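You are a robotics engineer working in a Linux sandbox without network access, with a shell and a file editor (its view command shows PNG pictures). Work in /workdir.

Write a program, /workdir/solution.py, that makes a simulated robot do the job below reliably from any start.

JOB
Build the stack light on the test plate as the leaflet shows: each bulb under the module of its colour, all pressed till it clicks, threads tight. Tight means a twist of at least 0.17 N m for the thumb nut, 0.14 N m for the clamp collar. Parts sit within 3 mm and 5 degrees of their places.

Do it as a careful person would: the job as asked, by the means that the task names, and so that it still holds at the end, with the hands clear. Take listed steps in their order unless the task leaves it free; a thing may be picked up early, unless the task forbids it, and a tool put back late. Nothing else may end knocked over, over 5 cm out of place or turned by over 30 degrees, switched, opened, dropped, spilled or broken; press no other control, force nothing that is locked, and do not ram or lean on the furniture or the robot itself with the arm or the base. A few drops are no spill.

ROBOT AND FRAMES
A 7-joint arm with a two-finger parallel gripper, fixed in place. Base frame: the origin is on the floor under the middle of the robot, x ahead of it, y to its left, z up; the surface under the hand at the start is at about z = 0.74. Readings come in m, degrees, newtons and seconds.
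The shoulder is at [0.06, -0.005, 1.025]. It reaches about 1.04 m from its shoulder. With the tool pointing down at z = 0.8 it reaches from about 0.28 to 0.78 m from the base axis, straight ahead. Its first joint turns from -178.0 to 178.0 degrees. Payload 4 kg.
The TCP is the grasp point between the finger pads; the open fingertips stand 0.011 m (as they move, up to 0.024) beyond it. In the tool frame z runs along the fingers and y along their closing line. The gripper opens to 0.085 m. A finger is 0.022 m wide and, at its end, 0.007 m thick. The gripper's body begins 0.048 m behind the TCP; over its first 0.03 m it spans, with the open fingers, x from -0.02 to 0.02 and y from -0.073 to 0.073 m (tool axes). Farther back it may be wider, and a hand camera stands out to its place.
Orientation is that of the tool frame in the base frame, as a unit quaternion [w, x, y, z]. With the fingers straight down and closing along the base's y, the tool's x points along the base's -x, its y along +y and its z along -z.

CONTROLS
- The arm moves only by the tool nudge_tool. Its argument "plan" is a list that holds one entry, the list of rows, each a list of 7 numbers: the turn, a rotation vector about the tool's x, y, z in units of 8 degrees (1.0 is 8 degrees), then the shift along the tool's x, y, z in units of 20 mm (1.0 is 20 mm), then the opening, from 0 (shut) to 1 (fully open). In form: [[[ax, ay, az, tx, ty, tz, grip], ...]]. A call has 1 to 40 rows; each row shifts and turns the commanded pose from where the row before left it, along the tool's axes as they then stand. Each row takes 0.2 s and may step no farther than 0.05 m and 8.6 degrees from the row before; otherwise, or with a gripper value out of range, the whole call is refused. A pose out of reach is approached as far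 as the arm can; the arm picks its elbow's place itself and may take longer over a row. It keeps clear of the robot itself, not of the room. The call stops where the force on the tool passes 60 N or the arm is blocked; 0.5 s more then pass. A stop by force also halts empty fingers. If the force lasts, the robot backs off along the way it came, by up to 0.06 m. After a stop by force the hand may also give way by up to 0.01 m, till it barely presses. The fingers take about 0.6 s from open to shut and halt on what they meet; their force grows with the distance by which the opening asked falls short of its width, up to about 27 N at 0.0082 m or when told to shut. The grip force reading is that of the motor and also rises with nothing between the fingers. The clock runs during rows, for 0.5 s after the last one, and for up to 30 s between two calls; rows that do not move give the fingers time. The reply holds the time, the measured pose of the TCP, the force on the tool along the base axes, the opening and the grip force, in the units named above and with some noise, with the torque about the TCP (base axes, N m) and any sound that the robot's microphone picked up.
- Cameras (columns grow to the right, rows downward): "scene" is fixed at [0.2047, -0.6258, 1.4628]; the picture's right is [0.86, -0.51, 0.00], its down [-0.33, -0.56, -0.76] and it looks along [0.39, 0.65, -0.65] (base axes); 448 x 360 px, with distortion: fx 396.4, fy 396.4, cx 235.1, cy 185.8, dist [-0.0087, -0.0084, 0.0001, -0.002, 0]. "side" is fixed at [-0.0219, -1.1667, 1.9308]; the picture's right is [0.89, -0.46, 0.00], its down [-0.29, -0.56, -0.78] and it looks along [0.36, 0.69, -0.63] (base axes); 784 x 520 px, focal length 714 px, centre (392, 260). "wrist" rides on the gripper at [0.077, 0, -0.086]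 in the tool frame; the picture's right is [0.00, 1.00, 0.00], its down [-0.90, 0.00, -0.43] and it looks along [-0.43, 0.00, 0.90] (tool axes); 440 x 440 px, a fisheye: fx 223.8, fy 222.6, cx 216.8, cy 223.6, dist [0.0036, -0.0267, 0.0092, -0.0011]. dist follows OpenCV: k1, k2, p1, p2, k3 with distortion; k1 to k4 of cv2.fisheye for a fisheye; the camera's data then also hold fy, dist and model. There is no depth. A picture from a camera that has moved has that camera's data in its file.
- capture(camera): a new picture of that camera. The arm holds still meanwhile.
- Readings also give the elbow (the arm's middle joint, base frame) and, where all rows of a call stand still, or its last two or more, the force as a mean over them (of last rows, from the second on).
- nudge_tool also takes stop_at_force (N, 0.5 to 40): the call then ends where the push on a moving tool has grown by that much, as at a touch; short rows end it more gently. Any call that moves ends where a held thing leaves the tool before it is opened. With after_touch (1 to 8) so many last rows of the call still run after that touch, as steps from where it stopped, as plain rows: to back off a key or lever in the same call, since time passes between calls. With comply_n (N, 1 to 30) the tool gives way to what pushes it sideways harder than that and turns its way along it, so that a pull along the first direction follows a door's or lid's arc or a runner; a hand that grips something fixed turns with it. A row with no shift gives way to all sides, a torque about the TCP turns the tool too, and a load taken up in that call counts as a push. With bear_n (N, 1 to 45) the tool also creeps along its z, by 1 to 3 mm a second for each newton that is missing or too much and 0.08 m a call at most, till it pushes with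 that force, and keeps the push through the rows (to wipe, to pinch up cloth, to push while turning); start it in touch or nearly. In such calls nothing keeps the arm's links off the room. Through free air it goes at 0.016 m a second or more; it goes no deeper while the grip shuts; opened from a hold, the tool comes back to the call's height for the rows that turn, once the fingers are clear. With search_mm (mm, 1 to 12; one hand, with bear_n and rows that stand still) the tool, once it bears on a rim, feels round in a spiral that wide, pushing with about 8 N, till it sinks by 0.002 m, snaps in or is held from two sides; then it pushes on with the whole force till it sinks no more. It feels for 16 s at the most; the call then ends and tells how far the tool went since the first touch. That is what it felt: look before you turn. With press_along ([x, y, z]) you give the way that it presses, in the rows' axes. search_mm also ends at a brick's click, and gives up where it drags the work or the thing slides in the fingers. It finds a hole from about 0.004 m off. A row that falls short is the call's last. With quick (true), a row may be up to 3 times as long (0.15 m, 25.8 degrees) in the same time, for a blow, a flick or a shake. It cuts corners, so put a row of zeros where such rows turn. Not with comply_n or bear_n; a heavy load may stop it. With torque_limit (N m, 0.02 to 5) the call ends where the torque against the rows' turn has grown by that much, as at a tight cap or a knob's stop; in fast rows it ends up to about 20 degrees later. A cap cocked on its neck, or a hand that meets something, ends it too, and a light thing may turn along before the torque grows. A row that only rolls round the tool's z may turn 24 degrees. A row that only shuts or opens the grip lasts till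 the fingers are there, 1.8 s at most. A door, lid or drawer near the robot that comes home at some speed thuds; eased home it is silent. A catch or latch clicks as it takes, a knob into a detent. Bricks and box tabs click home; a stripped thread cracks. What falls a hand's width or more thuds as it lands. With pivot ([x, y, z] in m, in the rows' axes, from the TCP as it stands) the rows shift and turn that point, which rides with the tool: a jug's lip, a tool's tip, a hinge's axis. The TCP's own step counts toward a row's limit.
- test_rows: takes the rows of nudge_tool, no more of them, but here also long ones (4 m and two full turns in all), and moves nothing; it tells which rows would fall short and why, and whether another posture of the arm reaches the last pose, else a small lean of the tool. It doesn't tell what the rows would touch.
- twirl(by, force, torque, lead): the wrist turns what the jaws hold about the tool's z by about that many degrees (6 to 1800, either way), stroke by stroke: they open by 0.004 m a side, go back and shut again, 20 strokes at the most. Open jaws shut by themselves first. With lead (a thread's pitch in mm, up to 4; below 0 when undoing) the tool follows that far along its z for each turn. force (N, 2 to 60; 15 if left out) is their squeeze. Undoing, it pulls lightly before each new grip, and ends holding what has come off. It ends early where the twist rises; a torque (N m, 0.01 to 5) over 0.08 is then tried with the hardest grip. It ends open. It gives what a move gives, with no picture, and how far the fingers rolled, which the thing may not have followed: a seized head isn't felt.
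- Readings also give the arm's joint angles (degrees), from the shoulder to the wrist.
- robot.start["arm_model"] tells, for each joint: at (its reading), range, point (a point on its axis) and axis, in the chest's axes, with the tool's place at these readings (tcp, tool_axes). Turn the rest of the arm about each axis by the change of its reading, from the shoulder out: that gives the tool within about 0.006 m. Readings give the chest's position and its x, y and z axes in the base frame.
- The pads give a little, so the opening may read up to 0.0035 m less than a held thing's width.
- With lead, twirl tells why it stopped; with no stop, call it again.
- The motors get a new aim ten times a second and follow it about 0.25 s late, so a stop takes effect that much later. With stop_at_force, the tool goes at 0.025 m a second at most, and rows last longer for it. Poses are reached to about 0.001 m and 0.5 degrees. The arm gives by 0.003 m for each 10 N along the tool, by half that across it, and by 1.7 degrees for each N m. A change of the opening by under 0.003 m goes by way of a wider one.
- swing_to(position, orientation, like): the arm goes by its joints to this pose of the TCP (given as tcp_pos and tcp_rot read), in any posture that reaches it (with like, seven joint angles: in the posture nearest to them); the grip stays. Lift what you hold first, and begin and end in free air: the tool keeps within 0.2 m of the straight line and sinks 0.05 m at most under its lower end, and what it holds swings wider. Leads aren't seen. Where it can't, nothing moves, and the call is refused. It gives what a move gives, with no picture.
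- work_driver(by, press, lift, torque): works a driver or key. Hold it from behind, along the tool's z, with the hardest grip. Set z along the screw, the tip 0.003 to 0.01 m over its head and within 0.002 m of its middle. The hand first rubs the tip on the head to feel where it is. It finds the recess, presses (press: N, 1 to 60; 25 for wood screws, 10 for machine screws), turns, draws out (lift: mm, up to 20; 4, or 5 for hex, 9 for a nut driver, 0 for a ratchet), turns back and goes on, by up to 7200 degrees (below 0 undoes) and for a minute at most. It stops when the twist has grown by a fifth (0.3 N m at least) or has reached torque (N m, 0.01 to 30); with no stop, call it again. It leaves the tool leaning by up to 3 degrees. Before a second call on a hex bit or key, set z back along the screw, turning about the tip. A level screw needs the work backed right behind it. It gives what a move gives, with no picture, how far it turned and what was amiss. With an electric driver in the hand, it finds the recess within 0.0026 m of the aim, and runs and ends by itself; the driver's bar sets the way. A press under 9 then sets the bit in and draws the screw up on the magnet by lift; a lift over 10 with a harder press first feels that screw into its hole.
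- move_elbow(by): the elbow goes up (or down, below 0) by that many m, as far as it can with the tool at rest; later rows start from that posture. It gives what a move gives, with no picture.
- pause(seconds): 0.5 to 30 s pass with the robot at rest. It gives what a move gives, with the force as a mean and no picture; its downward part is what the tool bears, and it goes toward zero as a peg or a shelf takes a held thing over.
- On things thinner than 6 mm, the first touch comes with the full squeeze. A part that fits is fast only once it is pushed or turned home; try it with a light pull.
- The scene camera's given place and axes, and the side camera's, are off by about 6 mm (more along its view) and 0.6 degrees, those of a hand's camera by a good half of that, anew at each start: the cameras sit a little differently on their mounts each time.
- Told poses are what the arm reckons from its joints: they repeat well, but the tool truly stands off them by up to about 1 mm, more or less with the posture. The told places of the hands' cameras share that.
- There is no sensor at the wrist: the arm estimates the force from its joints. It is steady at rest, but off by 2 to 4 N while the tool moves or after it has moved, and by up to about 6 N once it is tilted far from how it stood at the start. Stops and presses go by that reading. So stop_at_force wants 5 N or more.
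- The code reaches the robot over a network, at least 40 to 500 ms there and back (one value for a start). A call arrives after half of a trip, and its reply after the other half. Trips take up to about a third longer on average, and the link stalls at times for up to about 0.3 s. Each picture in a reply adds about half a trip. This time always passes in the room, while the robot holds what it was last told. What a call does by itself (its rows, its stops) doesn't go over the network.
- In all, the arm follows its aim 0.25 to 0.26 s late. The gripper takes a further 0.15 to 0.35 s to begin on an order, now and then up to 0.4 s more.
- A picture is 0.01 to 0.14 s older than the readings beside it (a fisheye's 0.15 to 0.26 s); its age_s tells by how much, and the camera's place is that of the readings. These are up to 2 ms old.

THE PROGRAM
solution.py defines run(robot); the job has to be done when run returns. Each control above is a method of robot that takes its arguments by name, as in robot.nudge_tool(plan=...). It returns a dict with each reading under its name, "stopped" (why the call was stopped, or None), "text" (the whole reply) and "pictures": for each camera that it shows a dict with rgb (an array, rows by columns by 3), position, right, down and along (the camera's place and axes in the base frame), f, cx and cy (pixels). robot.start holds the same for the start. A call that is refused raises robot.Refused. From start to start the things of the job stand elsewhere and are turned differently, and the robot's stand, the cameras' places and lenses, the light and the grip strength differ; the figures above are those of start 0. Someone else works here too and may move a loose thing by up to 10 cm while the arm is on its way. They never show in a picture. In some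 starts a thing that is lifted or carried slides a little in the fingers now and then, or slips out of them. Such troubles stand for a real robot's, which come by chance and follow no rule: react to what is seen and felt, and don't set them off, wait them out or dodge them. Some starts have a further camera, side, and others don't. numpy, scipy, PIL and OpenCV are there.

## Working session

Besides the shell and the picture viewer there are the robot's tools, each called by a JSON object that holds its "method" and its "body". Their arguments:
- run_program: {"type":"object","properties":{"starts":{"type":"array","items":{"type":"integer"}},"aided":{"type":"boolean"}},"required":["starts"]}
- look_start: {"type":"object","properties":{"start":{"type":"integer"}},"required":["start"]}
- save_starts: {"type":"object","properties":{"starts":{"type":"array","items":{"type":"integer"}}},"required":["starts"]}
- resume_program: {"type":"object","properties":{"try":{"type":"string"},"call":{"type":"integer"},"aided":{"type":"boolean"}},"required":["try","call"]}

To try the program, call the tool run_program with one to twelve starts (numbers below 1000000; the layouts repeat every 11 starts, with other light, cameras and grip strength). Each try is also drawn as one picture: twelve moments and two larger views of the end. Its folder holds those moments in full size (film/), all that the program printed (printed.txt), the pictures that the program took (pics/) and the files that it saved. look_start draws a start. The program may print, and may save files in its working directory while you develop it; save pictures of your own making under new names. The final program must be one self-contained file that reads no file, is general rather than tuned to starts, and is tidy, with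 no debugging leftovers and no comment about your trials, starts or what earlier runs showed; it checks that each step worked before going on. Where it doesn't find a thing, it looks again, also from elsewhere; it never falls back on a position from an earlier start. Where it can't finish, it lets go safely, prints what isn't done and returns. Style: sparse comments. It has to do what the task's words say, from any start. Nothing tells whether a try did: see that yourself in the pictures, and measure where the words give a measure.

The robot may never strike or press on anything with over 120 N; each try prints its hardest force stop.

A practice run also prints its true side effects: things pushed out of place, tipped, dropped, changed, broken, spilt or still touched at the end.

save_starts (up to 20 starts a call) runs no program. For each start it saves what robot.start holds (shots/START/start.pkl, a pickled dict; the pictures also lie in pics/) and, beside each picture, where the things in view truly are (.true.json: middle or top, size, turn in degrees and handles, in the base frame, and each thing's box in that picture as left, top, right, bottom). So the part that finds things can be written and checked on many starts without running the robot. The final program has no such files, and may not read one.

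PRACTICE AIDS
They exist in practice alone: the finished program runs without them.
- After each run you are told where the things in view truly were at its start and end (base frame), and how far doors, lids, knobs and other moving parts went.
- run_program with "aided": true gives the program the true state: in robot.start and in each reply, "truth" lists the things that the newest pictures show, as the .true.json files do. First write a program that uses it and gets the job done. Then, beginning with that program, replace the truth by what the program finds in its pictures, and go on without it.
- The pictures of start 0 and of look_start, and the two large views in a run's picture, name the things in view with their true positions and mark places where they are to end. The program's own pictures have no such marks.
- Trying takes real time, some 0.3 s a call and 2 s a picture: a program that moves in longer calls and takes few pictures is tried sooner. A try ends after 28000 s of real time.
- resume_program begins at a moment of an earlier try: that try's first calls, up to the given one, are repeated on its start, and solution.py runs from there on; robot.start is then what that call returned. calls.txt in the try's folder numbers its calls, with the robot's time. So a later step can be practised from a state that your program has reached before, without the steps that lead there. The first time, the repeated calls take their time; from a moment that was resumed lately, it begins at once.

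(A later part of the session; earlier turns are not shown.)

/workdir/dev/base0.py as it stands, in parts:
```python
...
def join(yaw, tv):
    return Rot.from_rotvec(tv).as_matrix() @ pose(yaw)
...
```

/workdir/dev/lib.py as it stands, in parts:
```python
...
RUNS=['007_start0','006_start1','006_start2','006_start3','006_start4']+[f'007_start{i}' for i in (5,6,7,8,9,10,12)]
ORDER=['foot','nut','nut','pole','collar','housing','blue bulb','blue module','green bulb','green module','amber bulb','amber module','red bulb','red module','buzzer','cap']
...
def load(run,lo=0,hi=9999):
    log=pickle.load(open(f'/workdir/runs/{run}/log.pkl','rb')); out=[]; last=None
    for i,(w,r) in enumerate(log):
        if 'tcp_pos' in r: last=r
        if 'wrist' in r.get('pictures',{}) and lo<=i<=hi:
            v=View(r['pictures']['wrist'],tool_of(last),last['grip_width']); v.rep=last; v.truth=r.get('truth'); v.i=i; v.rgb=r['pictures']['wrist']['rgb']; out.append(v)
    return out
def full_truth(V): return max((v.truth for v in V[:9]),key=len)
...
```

```bash
cd /workdir && cat src/b_view.py src/z_dbg.py
```

```text
# ---------------------------------------------------------------- pictures

class View:
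    """One wrist picture, with the tool's pose and opening at the time."""

    def __init__(self, picture, tool, width):
        self.focal = np.array([picture['f'], picture['fy']])
        self.centre = np.array([picture['cx'], picture['cy']])
        self.lens = picture['dist']
        axes = np.array([picture['right'], picture['down'], picture['along']], float).T
        self.told = self.eye = Pose(np.array(picture['position'], float), Rotation.from_matrix(axes).as_matrix())
        self.tool, self.width = tool, width
        rgb = picture['rgb'].astype(np.float32) / 255
        self.size = rgb.shape[:2]
        self.image = cv2.GaussianBlur(rgb, (0, 0), 0.6)
        self.log = np.log(cv2.GaussianBlur(rgb, (0, 0), 0.8) + 0.02)
        self.pixels = grid(np.arange(self.size[0]), np.arange(self.size[1]))[:, ::-1].reshape(*self.size, 2)
        self.adjust(np.zeros(6))
        self.mask_hand()

    def adjust(self, mount):
        self.eye = self.told @ Pose(mount[:3], Rotation.from_rotvec(mount[3:]).as_matrix())

    def mask_hand(self):
        hand = self.cover([self.tool(h) for h in finger_hulls(self.width) + [PALM]], 2)
        inner = np.zeros(self.size, bool)
        inner[3:-3, 3:-3] = True
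        self.clear = inner & ~hand & (np.linalg.norm(self.pixels - self.centre, axis=-1) < 1.04 * self.focal[0])

    def bend(self, t):
        k, s = self.lens, t * t
        return 1 + s * (k[0] + s * (k[1] + s * (k[2] + s * k[3])))

    def project(self, points):
        q = self.eye.local(points)
        r = np.hypot(q[..., 0], q[..., 1]) + 1e-12
        t = np.minimum(np.arctan2(r, q[..., 2]), 1.5)
        return q[..., :2] * (t * self.bend(t) / r)[..., None] * self.focal + self.centre

    def ground(self):
        """Where each pixel's ray meets the table's plane."""
        x = (self.pixels - self.centre) / self.focal
        t = r = np.linalg.norm(x, axis=-1) + 1e-12
        for _ in range(5):
            t = r / self.bend(np.minimum(t, 1.5))
        rays = np.dstack([x * (np.sin(t) / r)[..., None], np.cos(t)]) @ self.eye.R.T
        return self.eye.p + rays * ((self.eye.p[2] - TABLE) / np.maximum(-rays[..., 2:], 0.02))

    def at(self, layer, uv):
        column = np.clip(uv[..., 0] + 0.5, 0, self.size[1] - 1).astype(int)
        return layer[np.clip(uv[..., 1] + 0.5, 0, self.size[0] - 1).astype(int), column]

    def cover(self, hulls, grow=0):
        mask = np.zeros(self.size, np.uint8)
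        for hull in hulls:
            ends = hull[cv2.convexHull(self.project(hull).astype(np.float32), returnPoints=False)[:, 0]]
            blend = np.linspace(0, 1, 6, endpoint=False)[:, None]
            border = ends[:, None] * (1 - blend) + np.roll(ends, -1, 0)[:, None] * blend
            cv2.fillPoly(mask, [np.round(self.project(border.reshape(-1, 3)) * 8).astype(np.int32)], 1, shift=3)
        return cv2.dilate(mask, np.ones((2 * grow + 1,) * 2, np.uint8)) > 0

    def tint(self):
        return self.log[..., [0, 2]] - self.log[..., 1:2]

    def classify(self, table_tint):
        """Labels the pixels by hue and lightness relative to the table."""
        tint, light = self.tint() - table_tint, self.log.mean(-1)
        for _ in range(3):
            alike = self.clear & (np.linalg.norm(tint, axis=-1) < 0.06)
            if alike.any():
                tint = tint - np.median(tint[alike], 0)
        weight = alike.astype(np.float32)
        level = np.median(light[alike]) if alike.any() else np.median(light)
        light = light - level
        light -= cv2.GaussianBlur(light * weight, (0, 0), 20) / (cv2.GaussianBlur(weight, (0, 0), 20) + 0.05)
        red, blue = tint[..., 0], tint[..., 1]
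        labels = np.select([light < -0.55, light < -0.18], [DARK, MID], LIGHT).astype(np.uint8)
        tan = blue < 0.085
        labels[tan & (light > -0.75)] = SHADE
        labels[tan & (light > -0.25)] = BARE
        vivid = light > -1.5
        labels[vivid & (blue > 0.36) & (red < -0.12)] = BLUE
        labels[vivid & (red < -0.27) & (blue < 0.15)] = GREEN
        labels[vivid & (blue < -0.22) & (red > -0.1)] = AMBER
        labels[vivid & (red > 0.2) & (red > -blue)] = RED
        self.labels = labels * self.clear

    def normals(self, points, ways):
        uv = self.project(points)
        along = unit(self.project(points + ways * 1e-4) - uv)
        return uv, np.stack([-along[..., 1], along[..., 0]], -1)

    def contrast(self, uv, normal, offsets):
        """The colour step across an edge, at offsets (pixels) along its normal."""
        spots = (uv[:, None] + normal[:, None] * offsets[:, None]).astype(np.float32)
        half = normal[:, None].astype(np.float32) / 2
        ahead, behind = (cv2.remap(self.image, s[..., 0], s[..., 1], cv2.INTER_CUBIC) for s in (spots + half, spots - half))
        return np.linalg.norm(ahead - behind, axis=-1)

    def outline(self, shape, pose, hidden=None):
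        """The model's edge points that this picture can show, in the shape's frame."""
        points, ways = shape.edges(pose.local(self.eye.p))
        seen = self.at(self.clear if hidden is None else self.clear & ~hidden, self.project(pose(points)))
        return points[seen], ways[seen]

    def match(self, shape, pose, reach, hidden=None):
        """Pairs model edge points with the picture's nearest edges."""
        points, ways = self.outline(shape, pose, hidden)
        if len(points) < 8:
            return None
        uv, normal = self.normals(pose(points), ways @ pose.R.T)
        offsets = np.arange(-reach - 0.25, reach + 0.26, 0.25)
        step = self.contrast(uv, normal, offsets)
        peak = (step[:, 1:-1] >= step[:, :-2]) & (step[:, 1:-1] > step[:, 2:])
        merit = peak * step[:, 1:-1] * np.exp(-(offsets[1:-1] / reach) ** 2)
        best, rows = merit.argmax(1) + 1, np.arange(len(points))
        before, top, after = step[rows, best - 1], step[rows, best], step[rows, best + 1]
        offset = offsets[best] + 0.125 * (before - after) / np.minimum(before - 2 * top + after, -1e-9)
        weight = np.clip((top - 0.02) / 0.07, 0, 1) * (merit.max(1) > 0)
        return points, uv + normal * np.clip(offset, -reach, reach)[:, None], normal, weight

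    def misses(self, pose, match):
        points, found, normal, weight = match
        return ((self.project(pose(points)) - found) * normal).sum(1) * weight

    def edge_scores(self, shape, pose, shifts, hidden=None):
        """How sharply the picture shows the model's edges, for each shift of the pose."""
        points, ways = self.outline(shape, pose, hidden)
        if len(points) < 8:
            return np.zeros(len(shifts))
        normal = self.normals(pose(points), ways @ pose.R.T)[1]
        uv = self.project(pose(points) + shifts[:, None]).reshape(-1, 2)
        normal = np.tile(normal, (len(shifts), 1))
        sharp = np.concatenate([self.contrast(uv[i:i + 30000], normal[i:i + 30000], np.zeros(1))[:, 0]
                                for i in range(0, len(uv), 30000)])
        return (np.minimum(sharp / 0.08, 1) * self.at(self.clear, uv)).reshape(len(shifts), -1).mean(1)

    def colour_scores(self, shape, pose, shifts, labels):
        """The surface area that agrees with the labels for each shift of the pose, and the most there could be."""
        eye = pose.local(self.eye.p - shifts.mean(0))
        facing = (unit(eye - shape.points) * shape.normals).sum(1)
        seen = facing > 0.05
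        seen[seen] = shape.visible(shape.points[seen], eye)
        found = self.at(labels, self.project(pose(shape.points[seen]) + shifts[:, None]))
        area, faces = (shape.areas * facing)[seen] / MM ** 2, shape.faces[seen]
        return AGREE[faces, found] @ area, ((found > 0) * AGREE[faces].max(1)) @ area


SLIDE = np.eye(6)[:2]
SLIDE_AND_TURN = np.eye(6)[[0, 1, 5]]


def moved(pose, twist, about=0.0):
    """Shifts a pose and turns it about the point at a height on its axis."""
    turn = Rotation.from_rotvec(twist[3:]).as_matrix()
    arm = pose.axis * about
    return Pose(pose.p + twist[:3] + arm - turn @ arm, turn @ pose.R)


def align(views, shape, pose, freedom, hidden=None, reaches=(3, 2, 1.5), stiffness=0.1):
    """Fits a pose to the edges; also gives the share of the model's edges that lie on the picture's."""
    scale = freedom * np.array([MM] * 3 + [MM / max(shape.radius, shape.height / 2)] * 3)
    start, x, support = pose, np.zeros(len(freedom)), 0.0
    for reach in reaches:
        matches = [(v, m) for v in views if (m := v.match(shape, pose, reach, hidden))]
        if not matches:
            return pose, 0.0

        def misses(x):
            trial = moved(start, x @ scale, shape.height / 2)
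            return np.concatenate([v.misses(trial, m) for v, m in matches] + [x * stiffness])

        x = least_squares(misses, x, loss='cauchy', f_scale=reach / 4, max_nfev=8).x
        pose = moved(start, x @ scale, shape.height / 2)
        weight = np.concatenate([m[3] for _, m in matches])
        support = np.mean(weight * (np.abs(misses(x)[:len(weight)]) < 0.8 * weight))
    return pose, support


def calibrate(views, things, mount):
    """Fits the camera's seat on the hand together with the (shape, pose) things that it saw from several sides."""
    x = np.concatenate([mount / MM, np.zeros(3 * len(things))])

    def poses(x):
        return [moved(pose, np.array([dx * MM, dy * MM, 0, 0, 0, turn / 50 * (not shape.round)]))
                for (shape, pose), (dx, dy, turn) in zip(things, x[6:].reshape(-1, 3))]

    def misses(x):
        trial = poses(x)
        for view in views:
            view.adjust(x[:6] * MM)
        return np.concatenate([view.misses(trial[i], m) for view, i, m in matches] + [x * 0.1])

    for view in views:
        view.adjust(mount)
    for reach in (6, 4, 3, 2, 1.5):
        matches = [(view, i, m) for i, pose in enumerate(poses(x)) for view in views
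                   if np.linalg.norm(pose.p - view.eye.p) < 0.4 and (m := view.match(things[i][0], pose, reach))]
        x = least_squares(misses, x, loss='cauchy', f_scale=reach / 4, max_nfev=5).x
    return x[:6] * MM, poses(x), np.median(np.abs(misses(x)))


def LOG(*a):
    print(*a)
```

```bash
cd /workdir && cat src/c_world.py; cat dev/lib.py
```

```text
# ---------------------------------------------------------------- the bench

class Part:
    def __init__(self, name):
        self.name, self.kind, self.shape = name, name.split()[-1], SHAPES[name]
        self.pose = None
        self.state = 'loose'

    @property
    def middle(self):
        return self.pose(UP * self.shape.height / 2)


def hulls(shape, pose):
    return [pose(solid.hull()) for solid in shape.solids]


def rests(name, upright_only=False):
    """The ways a part can rest, each with its middle over the origin."""
    shape = SHAPES[name]
    if not shape.round:
        return [standing((0, 0), yaw=yaw) for yaw in range(0, 180, 10)]
    poses = [standing((0, 0))]
    if not upright_only:
        poses.append(Pose(UP * (TABLE + shape.height), rot_y(180)))
        for yaw in range(0, 360, 30):
            turn = rot_z(yaw) @ rot_y(90)
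            poses.append(Pose(UP * (TABLE + shape.radius) - turn[:, 2] * shape.height / 2, turn))
    return poses


def freedom_of(shape, pose):
    return SLIDE if shape.round and abs(pose.axis[2]) > 0.7 else SLIDE_AND_TURN


class GroundMap:
    """How often each cell just above the table got each label."""
    STEP = 0.004

    def __init__(self, views, height=0.008):
        xs, ys = np.arange(0.1, 1.2, self.STEP), np.arange(-0.8, 0.8, self.STEP)
        self.points = grid(xs, ys, [TABLE + height]).reshape(len(xs), len(ys), 3)
        votes = np.zeros((len(xs), len(ys), 10), np.float32)
        for view in views:
            weight = np.linalg.norm(self.points - view.eye.p, axis=-1, keepdims=True) ** -3
            votes += np.eye(10, dtype=np.float32)[view.at(view.labels, view.project(self.points))] * weight
        self.votes = votes / (votes[..., 1:].sum(-1, keepdims=True) + 1e-6)

    def share(self, *labels):
        return self.votes[..., labels].sum(-1)

    def find(self, inside, around, length, width, open_side=False):
        """The rectangle that is best filled in one map and bordered in another."""
        ticks = np.arange(-int(length / 2 / self.STEP) - 8, int(length / 2 / self.STEP) + 9) * self.STEP
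        cells = grid(ticks, ticks, [0]).reshape(len(ticks), len(ticks), 3)
        best = (-1, None)
        for yaw in range(-180 if open_side else 0, 180, 3):
            local = cells @ rot_z(yaw)
            out = (np.abs(local[..., :2]) - [length / 2, width / 2]).max(-1)
            body = (out < 0).astype(np.float32)
            border = ((out > 0.004) & (out < 0.02) & ((local[..., 1] < width / 2) | (not open_side))).astype(np.float32)
            score = cv2.filter2D(inside, -1, body / body.sum()) * cv2.filter2D(around, -1, border / border.sum())
            if score.max() > best[0]:
                best = (score.max(), standing(self.points.reshape(-1, 3)[score.argmax()], yaw=yaw))
        return best[1] if best[0] > 0.5 else None

    def table(self):
        bare = cv2.morphologyEx((self.share(BARE) > 0.6).astype(np.uint8), cv2.MORPH_OPEN, np.ones((3, 3)))
        _, pieces, stats, _ = cv2.connectedComponentsWithStats(bare)
        cells = self.points[pieces == 1 + stats[1:, cv2.CC_STAT_AREA].argmax()][:, :2]
        (x, y), size, yaw = cv2.minAreaRect(cells.astype(np.float32))
        return standing((x, y), yaw=yaw), np.array(size) / 2


class Bench:
    """What is known of the table, the fixtures and the parts."""

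    def __init__(self):
        stack = [f'{colour} {kind}' for colour in COLOURS for kind in ('bulb', 'module')]
        self.parts = [Part(n) for n in ['foot', 'nut', 'nut', 'pole', 'collar', 'housing', *stack, 'buzzer', 'cap']]
        self.plate = self.rack = self.leaflet = self.table = self.tint = None
        self.mount = np.zeros(6)

    def prepare(self, view):
        view.adjust(self.mount)
        view.mask_hand()
        if self.tint is None:
            below = np.linalg.norm(view.ground()[..., :2] - view.eye.p[:2], axis=-1) < 0.25
            self.tint = np.median(view.tint()[below & view.clear], 0)
        view.classify(self.tint)
        return view

    def find_plate(self, views):
        ground = GroundMap(views)
        self.plate = ground.find(ground.share(DARK, MID, LIGHT), ground.share(BARE, SHADE), 0.17, 0.09)
        return self.plate is not None

    def find_fixtures(self, views):
        ground = GroundMap(views)
        light, bare = ground.share(LIGHT), ground.share(BARE, SHADE)
        self.table = ground.table()
        self.rack = ground.find(light, bare, 0.245, 0.037)
        if self.rack is not None:
            self.rack = align(views, RACK, self.rack, SLIDE_AND_TURN, reaches=(4, 3, 2))[0]
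        inner = self.inset(ground.points) > 0
        strip = ground.find(light * inner, np.where(inner, bare, 1 - light), 0.42, 0.03, open_side=True)
        if strip is not None:
            self.leaflet = strip @ Pose(np.array([0, -0.018, 0]), spin([1, 0, 0], -LEAFLET_LEAN))
        return self.rack is not None

    def fixtures(self):
        return [(s, p) for s, p in ((PLATE, self.plate), (RACK, self.rack), (LEAFLET, self.leaflet)) if p is not None]

    def things(self, without=()):
        return self.fixtures() + [(p.shape, p.pose) for p in self.parts
                                  if p.pose is not None and p.state != 'held' and p not in without]

    def inset(self, points):
        """How far points lie inside the table's edge."""
        pose, half = self.table
        return (half - np.abs(pose.local(points)[..., :2])).min(-1)

    def own_labels(self, view, without):
        """The labels, blanked where something other than the given parts accounts for them."""
        labels, ground = view.labels.copy(), view.ground()
        labels[(self.inset(ground) < 0.004) & (labels >= SHADE) & np.isin(labels, (BLUE, AMBER, RED), invert=True)] = 0
        labels[self.inset(ground) < -0.06] = UNSEEN
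        for shape, pose in self.things(without):
            cover = view.cover(hulls(shape, pose), 4 if shape is LEAFLET else 1)
            labels[cover & (labels < BLUE if shape in (PLATE, RACK) else True)] = UNSEEN
        return labels

    def in_front(self, view, part):
        """Pixels where another thing hides the part."""
        far = np.linalg.norm(part.middle - view.eye.p)
        return view.cover([h for shape, pose in self.things([part]) if shape not in (PLATE, RACK, LEAFLET)
                           and np.linalg.norm(pose(UP * shape.height / 2) - view.eye.p) < far
                           for h in hulls(shape, pose)], 1)

    @staticmethod
    def best_pose(looks, shape, poses, shifts):
        """Gives the mean agreeing area, its share of what is possible, and the pose."""
        best = (0.0, 0.0, None)
        for pose in poses:
            got, most = np.mean([view.colour_scores(shape, pose, shifts, labels) for view, labels in looks], 0)
            i = got.argmax()
            if got[i] > best[0]:
                best = (got[i], got[i] / most[i], pose.shifted(shifts[i]))
        return best

    @staticmethod
    def nearest(looks, point, count=4):
        near = [look for look in looks if look[0].at(look[0].clear, look[0].project(point))]
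        return sorted(near, key=lambda look: np.linalg.norm(look[0].eye.p - point))[:count]

    def stray_cells(self, looks):
        """Places on the table where something unexplained stands, in small groups."""
        pose, half = self.table
        cells = pose(grid(np.arange(-half[0], half[0], 0.003), np.arange(-half[1], half[1], 0.003), [0]))
        stray = np.zeros(len(cells), bool)
        for height in (0.004, 0.014):
            full = seen = 0
            for view, labels in looks:
                uv = view.project(cells + UP * height)
                near = np.linalg.norm(cells - view.eye.p, axis=1) < 0.25 + view.eye.p[2] - TABLE
                full = full + near * view.at(cv2.dilate((labels > SHADE).astype(np.uint8), np.ones((3, 3))), uv)
                seen = seen + near * (view.at(labels, uv) > 0)
            stray |= full > 0.55 * np.maximum(seen, 1)
        cells = cells[stray] * [1, 1, 0]
        keys = np.unique(np.floor(cells / 0.036), axis=0, return_inverse=True)[1].ravel()
        return [cells[keys == k] for k in np.unique(keys) if (keys == k).sum() > 2]

    def search(self, views, upright_only, least):
        """Explains what is left in the pictures by the missing parts, the largest match first."""
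        missing = [p for p in self.parts if p.pose is None]
        looks = [(view, self.own_labels(view, ())) for view in views]
        tiles = self.stray_cells(looks) if missing else []

        def judge(name, i):
            near = self.nearest(looks, tiles[i].mean(0) + UP * (TABLE + 0.01))
            if not near:
                return 0.0, 0.0, None
            shifts = tiles[i][::1 if SHAPES[name].round and upright_only else 2]
            return self.best_pose(near, SHAPES[name], rests(name, upright_only), shifts)

        queue = {(name, i): judge(name, i) for name in {p.name for p in missing} for i in range(len(tiles))}
        while queue:
            name, i = key = max(queue, key=lambda k: queue[k][0])
            part, before = next((p for p in missing if p.name == name and p.pose is None), None), queue.pop(key)[0]
            if part is None or before < 60:
                continue
            area, quality, pose = judge(name, i)
            if area < 0.95 * before:
                queue[key] = area, quality, pose
            elif quality > least:
                near = [view for view, _ in self.nearest(looks, pose.p + UP * 0.01)]
                pose, support = align(near, part.shape, pose, freedom_of(part.shape, pose))
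                LOG(name, pose.p.round(4), pose.axis.round(1), round(area), round(quality, 2), round(support, 2))
                if support > 0.3:
                    part.pose = pose
                    for view, labels in looks:
                        labels[view.cover(hulls(part.shape, pose), 1)] = UNSEEN

    def search_rack(self, views):
        """Looks for the pole in the rack's end holes."""
        pole = next(p for p in self.parts if p.name == 'pole')
        if pole.pose is not None or self.rack is None:
            return
        looks = [(view, view.labels) for view in views]
        for end in (-1, 1):
            hole = standing(self.rack([end * 0.0975, 0, 0]), 0.004)
            near = self.nearest(looks, hole(UP * 0.06))
            if near:
                _, quality, pose = self.best_pose(near, pole.shape, [hole], flat_disc(0.005, 0.001))
                if quality > 0.55:
                    pose, support = align([view for view, _ in near], pole.shape, pose, SLIDE)
                    LOG('pole', pose.p.round(4), round(quality, 2), round(support, 2))
                    if support > 0.3:
                        pole.pose = pose

    def find_missing(self, views):
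        self.search_rack(views)
        self.search(views, True, 0.6)
        self.search(views, False, 0.45)
import sys,pickle,glob,time
src=''.join(open(f).read() for f in sorted(glob.glob('/workdir/src/*.py')))
exec(compile(src,'/workdir/v/all.py','exec')); open('/workdir/v/all.py','w').write(src)
np.set_printoptions(suppress=True,linewidth=200,precision=4)
RUNS=['007_start0','006_start1','006_start2','006_start3','006_start4']+[f'007_start{i}' for i in (5,6,7,8,9,10,12)]
ORDER=['foot','nut','nut','pole','collar','housing','blue bulb','blue module','green bulb','green module','amber bulb','amber module','red bulb','red module','buzzer','cap']
def tool_of(rep):
    q=rep['tcp_rot']; return Pose(np.array(rep['tcp_pos'],float),Rotation.from_quat([q[1],q[2],q[3],q[0]]).as_matrix())
def load(run,lo=0,hi=9999):
    log=pickle.load(open(f'/workdir/runs/{run}/log.pkl','rb')); out=[]; last=None
    for i,(w,r) in enumerate(log):
        if 'tcp_pos' in r: last=r
        if 'wrist' in r.get('pictures',{}) and lo<=i<=hi:
            v=View(r['pictures']['wrist'],tool_of(last),last['grip_width']); v.rep=last; v.truth=r.get('truth'); v.i=i; v.rgb=r['pictures']['wrist']['rgb']; out.append(v)
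    return out
def full_truth(V): return max((v.truth for v in V[:9]),key=len)
def true_pose(n,t):
    if t['tilt']>45: return None
    return standing(t['centre'][:2],0.004 if n=='pole' else 0,t['yaw'] if n=='foot' else 0)
PAL=np.array([[0,0,0],[150,200,230],[80,120,150],[60,60,60],[140,140,140],[255,255,255],[255,0,0],[0,200,0],[0,170,255],[0,0,255]],np.uint8)
def bgr(v,g=.75): return ((v.rgb[...,::-1]/255.)**g*255).astype(np.uint8).copy()
def tile(ims,cols,name='a'):
    while len(ims)%cols: ims.append(ims[0]*0)
    cv2.imwrite(f'/workdir/v/{name}.png',np.vstack([np.hstack(ims[i:i+cols]) for i in range(0,len(ims),cols)]))
def crop(v,shape,pose,size=330,text='',draw=True,more=()):
    c=pose(UP*shape.height/2); uv=v.project(c); h=np.abs(v.project(pose(np.vstack([s.hull() for s in shape.solids])))-uv).max()*1.2+4; s=size/(2*h)
    im=cv2.warpAffine(bgr(v,.7),np.array([[s,0,size/2-s*uv[0]],[0,s,size/2-s*uv[1]]]),(size,size),flags=cv2.INTER_CUBIC)
    if draw:
        for sh,po,col in [(shape,pose,(255,0,255))]+[(a,b,(255,255,0)) for a,b in more]:
            for p in (v.project(po(v.outline(sh,po)[0]))-uv)*s+size/2: cv2.circle(im,(int(round(p[0])),int(round(p[1]))),1,col,-1)
    cv2.putText(im,text,(3,14),0,.45,(255,255,255),1); return im
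```

```bash
cd /workdir && cat dev/base0.py dev/e5.py; cat dev/t7.py
```

```text
import math, time, pickle
import numpy as np, cv2
from scipy.spatial.transform import Rotation as Rot
np.set_printoptions(suppress=True, linewidth=200)

def quat_mat(q):
    return Rot.from_quat([q[1], q[2], q[3], q[0]]).as_matrix()
def mat_quat(R):
    q = Rot.from_matrix(R).as_quat(); return [float(q[3]), float(q[0]), float(q[1]), float(q[2])]
DOWN = np.diag([-1.0, 1.0, -1.0])
def Rz(d): return Rot.from_euler('z', d, degrees=True).as_matrix()
def Ry(d): return Rot.from_euler('y', d, degrees=True).as_matrix()
def Rx(d): return Rot.from_euler('x', d, degrees=True).as_matrix()
def pose(yaw, tilt=0.0):
    """yaw 0: camera on +x side. tilt>0: fingers point to the camera's side."""
    return Rz(yaw) @ Ry(-tilt) @ Rz(180) @ DOWN
def split(R):
    z = R[:, 2]; ax = np.cross([0, 0, -1.0], z); s = np.linalg.norm(ax)
    tv = ax / s * math.atan2(s, -z[2]) if s > 1e-9 else np.zeros(3)
    x = Rot.from_rotvec(-tv).apply(R[:, 0])
    return math.degrees(math.atan2(x[1], x[0])), tv
def join(yaw, tv):
    return Rot.from_rotvec(tv).as_matrix() @ pose(yaw)
def wrap(a): return (a + 180) % 360 - 180
def az(p): return math.degrees(math.atan2(p[1], p[0] - 0.06))

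class Arm:
    def __init__(s, robot):
        s.r = robot; s.log = []; s.t0 = time.time(); s.quiet = False
        s.take(robot.start, 'start'); s.g = min(1.0, s.width / 0.085)
    def take(s, rep, what):
        s.rep = rep
        if 'tcp_pos' in rep:
            s.p = np.array(rep['tcp_pos'], float); s.R = quat_mat(rep['tcp_rot'])
            s.width = rep['grip_width']; s.f = np.array(rep['force']); s.q = np.array(rep['joint angles'])
        s.log.append((what, rep))
        if not s.quiet:
            t = rep['text'].split('\n')
            print('--', len(s.log) - 1, what, '| real %.0f' % (time.time() - s.t0), '| stopped', rep.get('stopped'))
            if len(t) > 1: print('     ' + ' | '.join(x for x in t if not x.startswith(('chest', 'elbow', 'joints allow'))))
        return rep
    def rows(s, p, R, step=0.04, turn=7.5):
        p0, R0 = s.p, s.R
        y0, t0 = split(R0); y1, t1 = split(R)
        y0 = az(p0) + wrap(y0 - az(p0)); y1 = az(p) + wrap(y1 - az(p))
        n = max(1, math.ceil(np.linalg.norm(p - p0) / step), math.ceil((abs(y1 - y0) + np.degrees(np.linalg.norm(t1 - t0))) / turn))
        out = []; Ra = R0
        for i in range(1, n + 1):
            Rb = join(y0 + (y1 - y0) * i / n, t0 + (t1 - t0) * i / n)
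            rv = Rot.from_matrix(Ra.T @ Rb).as_rotvec()
            out.append([float(x) for x in (*(np.degrees(rv) / 8), *(Ra.T @ (p - p0) / n / 0.02), s.g)])
            Ra = Rb
        return out
    def go(s, p, R=None, g=None, step=0.04, turn=7.5, hold=0, **kw):
        p = np.array(p, float); R = s.R if R is None else R
        if g is not None: s.g = g
        rows = s.rows(p, R, step=step, turn=turn) + [[0, 0, 0, 0, 0, 0, s.g]] * hold
        while rows:
            rep = s.take(s.r.nudge_tool(plan=[rows[:40]], **kw), f'go {np.round(p,4)} {kw}'); rows = rows[40:]
        if not s.quiet: print('     err mm', np.round((s.p - p) * 1000, 2), 'deg', np.round(np.degrees(Rot.from_matrix(s.R @ R.T).as_rotvec()), 2))
        return rep
    def still(s, n=1, g=None, **kw):
        if g is not None: s.g = g
        return s.take(s.r.nudge_tool(plan=[[[0, 0, 0, 0, 0, 0, s.g]] * n], **kw), f'still {n} g={s.g} {kw}')
    def call(s, name, **kw):
        return s.take(getattr(s.r, name)(**kw), f'{name} {kw}')
    def shot(s, cam='wrist'):
        return s.call('capture', camera=cam)
    def home(s):
        return s.call('swing_to', position=[0.5, 0.0, 1.02], orientation=mat_quat(pose(0)), like=[0, 25, 0, 80, 0, 75, 0])
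    def save(s):
        pickle.dump(s.log, open('log.pkl', 'wb'))
TZ = 0.74
def tip(w): return 0.0105 + math.sqrt(0.05715**2 - (0.0376 - (0.085 - w) / 2)**2) - 0.043
SPEC = {'tower foot': (0.028, 0.011), 'thumb nut': (0.024, 0.004), 'tower pole': (0.018, 0.044), 'clamp collar': (0.038, 0.003),
        'terminal housing': (0.05, 0.014), 'light module': (0.05, 0.014), 'led bulb': (0.015, 0.015), 'buzzer': (0.05, 0.008), 'top cap': (0.05, 0.003)}
def cam_pose(c, yaw, tilt):
    R = pose(yaw, tilt); return np.array(c) - R @ [0.0768, 0, -0.0866], R
def run(robot):
    a = Arm(robot); a.quiet = True
    a.call('swing_to', position=[0.45, 0.0, 1.08], orientation=mat_quat(pose(0, 15)), like=[0, 15, 0, 85, 0, 65, 0])
    a.still(1); T = a.shot()['truth']
    def known():
        return [r['truth'] for w, r in a.log if r.get('pictures')]
    pole = [t for tt in known() for t in tt if t['name'] == 'tower pole'][0]
    C = np.array(pole['centre'][:2]) + [-0.04, 0.35]
    def survey():
        for dx, dy in [(-0.13, -0.27), (0.10, -0.27), (0.10, 0), (0.10, 0.27), (-0.13, 0.27), (-0.13, 0)]:
            c = [C[0] + dx, C[1] + dy, TZ + 0.29]
            a.go(*cam_pose(c, az(c) * 0.5, 20 if dx > 0 else 10), step=0.048, hold=1); a.shot()
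    survey()
    a.call('move_elbow', by=0.3)
    for yaw in (0, -75, -150, 75, 150):
        a.go([*(C + (Rz(yaw) @ [-0.03, 0, 0])[:2]), TZ + 0.10], pose(az(C) + yaw), step=0.048, turn=8.3, hold=2); a.shot()
    things = {}
    for tt in known():
        for t in tt: things[(t['name'], tuple(t['centre']))] = t
    things = list(things.values())
    rng = np.random.default_rng(int(abs(robot.start['tcp_pos'][0]) * 1e4))
    done = 0; names = set()
    for i in rng.permutation(len(things)):
        t = things[i]; xy = np.array(t['centre'][:2])
        if t['tilt'] or np.hypot(xy[0] - 0.06, xy[1]) > 0.69 or xy[0] > C[0] + 0.14 or t['name'] in names: continue
        dia, zt = SPEC[t['name']]
        obs = [(np.array(o['centre'][:2]), o['size'][0] / 2) for o in things if o is not t]
        obs += [(C + [dx, dy], 0.012) for dx in (-.035, 0, .035) for dy in np.linspace(-.075, .075, 8)]
        if t['name'] != 'tower pole': obs += [(np.array(pole['centre'][:2]) + [0, dy], 0.018) for dy in np.linspace(-.01, .22, 12)]
        def room(yaw):
            y = (Rz(yaw) @ [0, 1, 0])[:2]
            return min(np.linalg.norm(xy + y * s * (dia / 2 + 0.022) - o) - r for s in (1, -1) for o, r in obs)
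        yaw = max(az(xy) + np.arange(-90, 91, 15), key=lambda y: min(room(y), 0.04) - abs(y) * 1e-5)
        if room(yaw) < 0.022: continue
        names.add(t['name']); R = pose(yaw)
        def now():
            c = [o for o in a.shot()['truth'] if o['name'] == t['name']]
            return min(c, key=lambda o: np.linalg.norm(np.array(o['centre']) - a.p)) if c else None
        def rel(tag):
            o = now()
            print(t['name'], tag, 't=%.0f' % a.log[-2][1]['time_s'], 'w=%.4f' % a.width, a.log[-2][1]['stopped'], a.log[-2][1].get('heard'), o and (np.round((np.array(o['centre']) - a.p) @ a.R * 1000, 1), o['tilt'], o['yaw']), len(a.log) - 1)
            return o
        z = TZ + zt + tip(dia)
        a.go([a.p[0], a.p[1], max(a.p[2], 0.87)], step=0.048, g=min(1, (dia + 0.02) / 0.085))
        a.go([*xy, 0.87], R, step=0.048, turn=8.3)
        a.go([*xy, z + t['size'][2] - zt + 0.012], R, hold=1); o = rel('look')
        if o is None or np.linalg.norm(np.array(o['centre'][:2]) - xy) > 0.002:
            t['centre'] = o['centre'] if o else t['centre']; print('MOVED'); continue
        a.go([*xy, z], R, hold=1); o = rel('down')
        if o is None or np.linalg.norm(np.array(o['centre'][:2]) - xy) > 0.002:
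            t['centre'] = o['centre'] if o else t['centre']; print('MOVED'); continue
        a.still(1, g=0); rel('shut')
        lost = False
        for tag, p in (('lift', [*xy, 0.89]), ('carry', [*C, 0.95]), ('back', [*xy, 0.89])):
            a.go(p, R, hold=1); o = rel(tag)
            if a.width < dia - 0.006 or a.log[-2][1]['stopped']: lost = True; break
        if lost:
            print('LOST', a.log[-2][1]['text']); a.call('pause', seconds=1.5); rel('lost'); a.g = 1; survey(); break
        a.go([*xy, z + 0.012], R); a.go([*xy, z - 0.003], R, step=0.005, stop_at_force=5)
        a.still(1, g=min(1, (dia + 0.02) / 0.085))
        done += 1
        if done >= 6: break
    a.go([a.p[0], a.p[1], 0.9])
    print('real', time.time() - a.t0)
    a.save()
exec(open('dev/lib.py').read())
for run in (RUNS[int(sys.argv[1])::2] if sys.argv[1].isdigit() else sys.argv[1:]):
    V=load(run,3,26); T=full_truth(V); t=time.time(); b=Bench(); lines=[]
    LOG=lambda *a: lines.append(' '.join(map(str,a)))
    C=np.array(T[3]['centre'][:2])+[-.04,.35]
    for v in V: b.prepare(v)
    b.find_plate(V[:1]); e0=(b.plate.p[:2]-C)*1000
    b.find_plate(V); e1=(b.plate.p[:2]-C)*1000; t1=time.time()-t
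    b.mount,(b.plate,),mad=calibrate(V,[(PLATE,b.plate)],b.mount)
    m0=pickle.load(open(f'v/cal_{run}.pkl','rb'))[0]
    for v in V: b.prepare(v)
    b.find_fixtures(V); t2=time.time()-t
    b.find_missing(V); t3=time.time()-t
    print(run,'t %.0f %.0f %.0f'%(t1,t2,t3),e0.round(),e1.round(),((b.mount-m0)*1000).round(1),'rack',((b.rack.p[:2]-C)*1000).round(),round(heading(b.rack.R[:,0]),1),'leaf',((b.leaflet.p[:2]-C)*1000).round(),round(heading(b.leaflet.R[:,1])),'table',((b.table[0].p[:2]-C)*1000).round(),b.table[1],round(heading(b.table[0].R[:,0]),1))
    bad=[]; E=[]
    for p in b.parts:
        e=min(np.linalg.norm(p.middle-t['centre']) for n,t in zip(ORDER,T) if n==p.name) if p.pose else 9
        E.append(e*1000)
        if e>.004: bad.append((p.name,round(e*1000)))
    print('   max err %.1f'%max(E),bad, 'min q/s',np.min([[float(x) for x in l.split()[-2:]] for l in lines],0))
    if bad or not sys.argv[1].isdigit(): print('\n'.join('      '+l for l in lines))
```

View /workdir/start0/pics/000_side.png

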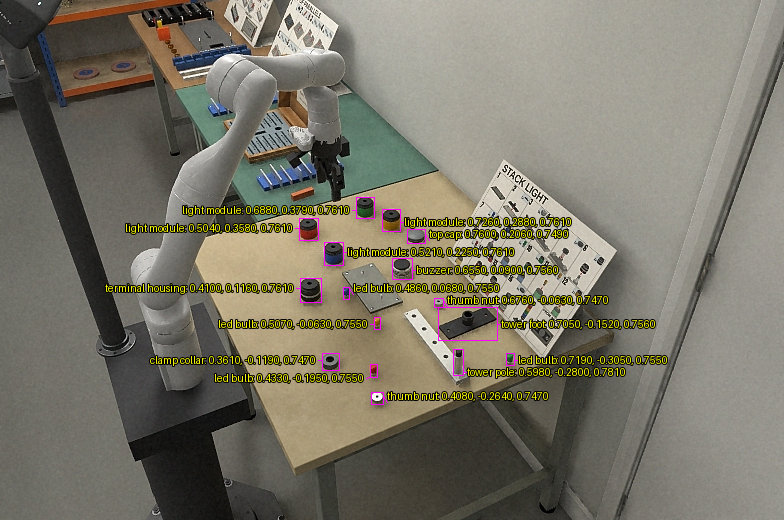

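```bash
cd /workdir && python3 - <<'E'
exec(open('dev/lib.py').read())
for run in RUNS[:11]:
    V=load(run,3,26); T=full_truth(V)
    C=np.array(T[3]['centre'][:2])+[-.04,.35]
    print(run,'plate',C)
    print('  ','; '.join(f"{n}:{t['centre'][0]:.3f},{t['centre'][1]:.3f} r{np.hypot(t['centre'][0]-.06,t['centre'][1]):.2f}"+(f" y{t['yaw']}" if n=='foot' else '')+(f" T{t['tilt']}" if t['tilt'] else '') for n,t in zip(ORDER,T)))
print(V[0].truth[0])
E
```

```text
007_start0 plate [0.558 0.07 ]
   foot:0.705,-0.152 r0.66 y-178.0; nut:0.408,-0.264 r0.44; nut:0.676,-0.063 r0.62; pole:0.598,-0.280 r0.61; collar:0.361,-0.119 r0.32; housing:0.410,0.116 r0.37; blue bulb:0.486,0.068 r0.43; blue module:0.521,0.225 r0.51; green bulb:0.719,-0.305 r0.73; green module:0.688,0.379 r0.73; amber bulb:0.507,-0.063 r0.45; amber module:0.726,0.288 r0.73; red bulb:0.433,-0.195 r0.42; red module:0.504,0.358 r0.57; buzzer:0.655,0.090 r0.60; cap:0.760,0.206 r0.73
006_start1 plate [0.558 0.12 ]
   foot:0.684,-0.121 r0.64 y98.0; nut:0.550,-0.019 r0.49; nut:0.440,0.070 r0.39; pole:0.598,-0.230 r0.59; collar:0.525,-0.206 r0.51; housing:0.525,0.380 r0.60; blue bulb:0.668,-0.011 r0.61 T90; blue module:0.423,0.407 r0.55; green bulb:0.371,-0.138 r0.34; green module:0.684,0.235 r0.67; amber bulb:0.671,0.009 r0.61; amber module:0.442,-0.023 r0.38; red bulb:0.750,0.070 r0.69; red module:0.454,0.221 r0.45; buzzer:0.766,0.321 r0.78; cap:0.666,0.142 r0.62
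006_start2 plate [0.658 0.07 ]
   foot:0.772,0.048 r0.71 y-99.0; nut:0.521,0.001 r0.46; nut:0.767,-0.077 r0.71; pole:0.698,-0.280 r0.70; collar:0.740,-0.186 r0.70; housing:0.722,0.283 r0.72; blue bulb:0.536,-0.118 r0.49; blue module:0.710,0.191 r0.68; green bulb:0.610,-0.167 r0.57; green module:0.708,0.398 r0.76; amber bulb:0.605,-0.038 r0.55; amber module:0.802,0.257 r0.79; red bulb:0.856,-0.141 r0.81; red module:0.543,0.312 r0.58; buzzer:0.624,0.261 r0.62; cap:0.496,0.097 r0.45
006_start3 plate [ 0.608 -0.08 ]
   foot:0.718,-0.112 r0.67 y-99.0; nut:0.576,-0.208 r0.56; nut:0.758,-0.294 r0.76; pole:0.648,-0.430 r0.73; collar:0.548,-0.383 r0.62; housing:0.478,-0.050 r0.42; blue bulb:0.595,-0.395 r0.67; blue module:0.608,0.251 r0.60; green bulb:0.583,-0.258 r0.58; green module:0.811,0.137 r0.76; amber bulb:0.525,-0.133 r0.48; amber module:0.483,0.212 r0.47; red bulb:0.699,-0.223 r0.68; red module:0.705,0.064 r0.65; buzzer:0.719,0.152 r0.68; cap:0.551,0.095 r0.50
006_start4 plate [0.558 0.02 ]
   foot:0.377,0.050 r0.32 y-96.0; nut:0.601,0.202 r0.58; nut:0.465,-0.079 r0.41; pole:0.598,-0.330 r0.63; collar:0.454,-0.243 r0.46; housing:0.837,0.315 r0.84; blue bulb:0.446,-0.337 r0.51; blue module:0.543,0.295 r0.57; green bulb:0.377,-0.130 r0.34; green module:0.342,0.235 r0.37; amber bulb:0.544,-0.262 r0.55; amber module:0.459,0.170 r0.43; red bulb:0.617,-0.377 r0.67; red module:0.670,0.212 r0.65; buzzer:0.679,0.042 r0.62; cap:0.748,0.303 r0.75
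007_start5 plate [0.558 0.17 ]
   foot:0.697,-0.054 r0.64 y134.0; nut:0.428,0.261 r0.45; nut:0.408,0.086 r0.36; pole:0.598,-0.180 r0.57; collar:0.522,-0.204 r0.51; housing:0.515,0.362 r0.58; blue bulb:0.713,0.134 r0.67; blue module:0.537,0.520 r0.71; green bulb:0.659,0.367 r0.70; green module:0.323,0.270 r0.38; amber bulb:0.346,0.001 r0.29; amber module:0.425,0.403 r0.54; red bulb:0.433,-0.109 r0.39; red module:0.318,0.424 r0.50; buzzer:0.657,0.216 r0.63; cap:0.723,0.348 r0.75
007_start6 plate [0.558 0.17 ]
   foot:0.799,0.261 r0.78 y31.0; nut:0.731,0.150 r0.69; nut:0.516,-0.105 r0.47; pole:0.598,-0.180 r0.57; collar:0.561,0.001 r0.50; housing:0.480,0.039 r0.42; blue bulb:0.667,0.044 r0.61; blue module:0.409,0.404 r0.53; green bulb:0.628,-0.107 r0.58; green module:0.732,0.369 r0.77; amber bulb:0.680,-0.023 r0.62; amber module:0.568,0.316 r0.60; red bulb:0.444,0.274 r0.47; red module:0.569,0.465 r0.69; buzzer:0.413,0.188 r0.40; cap:0.629,0.186 r0.60
007_start7 plate [0.558 0.12 ]
   foot:0.737,0.274 r0.73 y102.0; nut:0.375,0.085 r0.33; nut:0.686,0.049 r0.63; pole:0.598,-0.230 r0.59; collar:0.450,-0.064 r0.40; housing:0.479,0.160 r0.45; blue bulb:0.535,-0.119 r0.49; blue module:0.552,0.272 r0.56; green bulb:0.507,-0.029 r0.45; green module:0.427,0.271 r0.46; amber bulb:0.473,-0.115 r0.43; amber module:0.598,0.460 r0.71; red bulb:0.420,0.017 r0.36; red module:0.394,0.358 r0.49; buzzer:0.673,0.118 r0.62; cap:0.753,0.412 r0.81
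007_start8 plate [ 0.558 -0.13 ]
   foot:0.667,0.070 r0.61 y19.0; nut:0.373,-0.377 r0.49; nut:0.628,-0.228 r0.61; pole:0.598,-0.480 r0.72; collar:0.681,-0.377 r0.73; housing:0.431,-0.210 r0.43; blue bulb:0.640,-0.175 r0.61; blue module:0.504,0.162 r0.47; green bulb:0.721,-0.199 r0.69; green module:0.720,-0.131 r0.67; amber bulb:0.666,-0.098 r0.61; amber module:0.682,-0.033 r0.62; red bulb:0.744,-0.298 r0.75; red module:0.602,0.191 r0.57; buzzer:0.483,0.045 r0.43; cap:0.791,0.118 r0.74
007_start9 plate [0.558 0.17 ]
   foot:0.667,0.137 r0.62 y-98.0; nut:0.676,0.036 r0.62; nut:0.507,-0.005 r0.45; pole:0.598,-0.180 r0.57; collar:0.677,-0.104 r0.63; housing:0.488,0.521 r0.67; blue bulb:0.735,0.162 r0.69; blue module:0.656,0.458 r0.75; green bulb:0.748,-0.044 r0.69; green module:0.638,0.360 r0.68; amber bulb:0.756,0.003 r0.70; amber module:0.427,0.382 r0.53; red bulb:0.697,0.269 r0.69; red module:0.374,0.223 r0.39; buzzer:0.445,0.125 r0.40; cap:0.783,0.351 r0.80
007_start10 plate [0.608 0.17 ]
   foot:0.751,0.035 r0.69 y32.0; nut:0.501,0.179 r0.48; nut:0.575,-0.036 r0.52; pole:0.648,-0.180 r0.61; collar:0.435,-0.041 r0.38; housing:0.735,0.243 r0.72; blue bulb:0.766,0.149 r0.72; blue module:0.485,0.292 r0.52; green bulb:0.680,0.184 r0.65; green module:0.631,0.485 r0.75; amber bulb:0.480,-0.174 r0.45; amber module:0.631,0.329 r0.66; red bulb:0.623,0.078 r0.57; red module:0.532,0.485 r0.68; buzzer:0.838,0.260 r0.82; cap:0.718,0.425 r0.78
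{'name': 'tower foot', 'centre': [0.751, 0.035, 0.756], 'size': [0.136, 0.048, 0.032], 'yaw': 32.0, 'tilt': 0, 'foot_top_z': [0.74, 0.772]}
```

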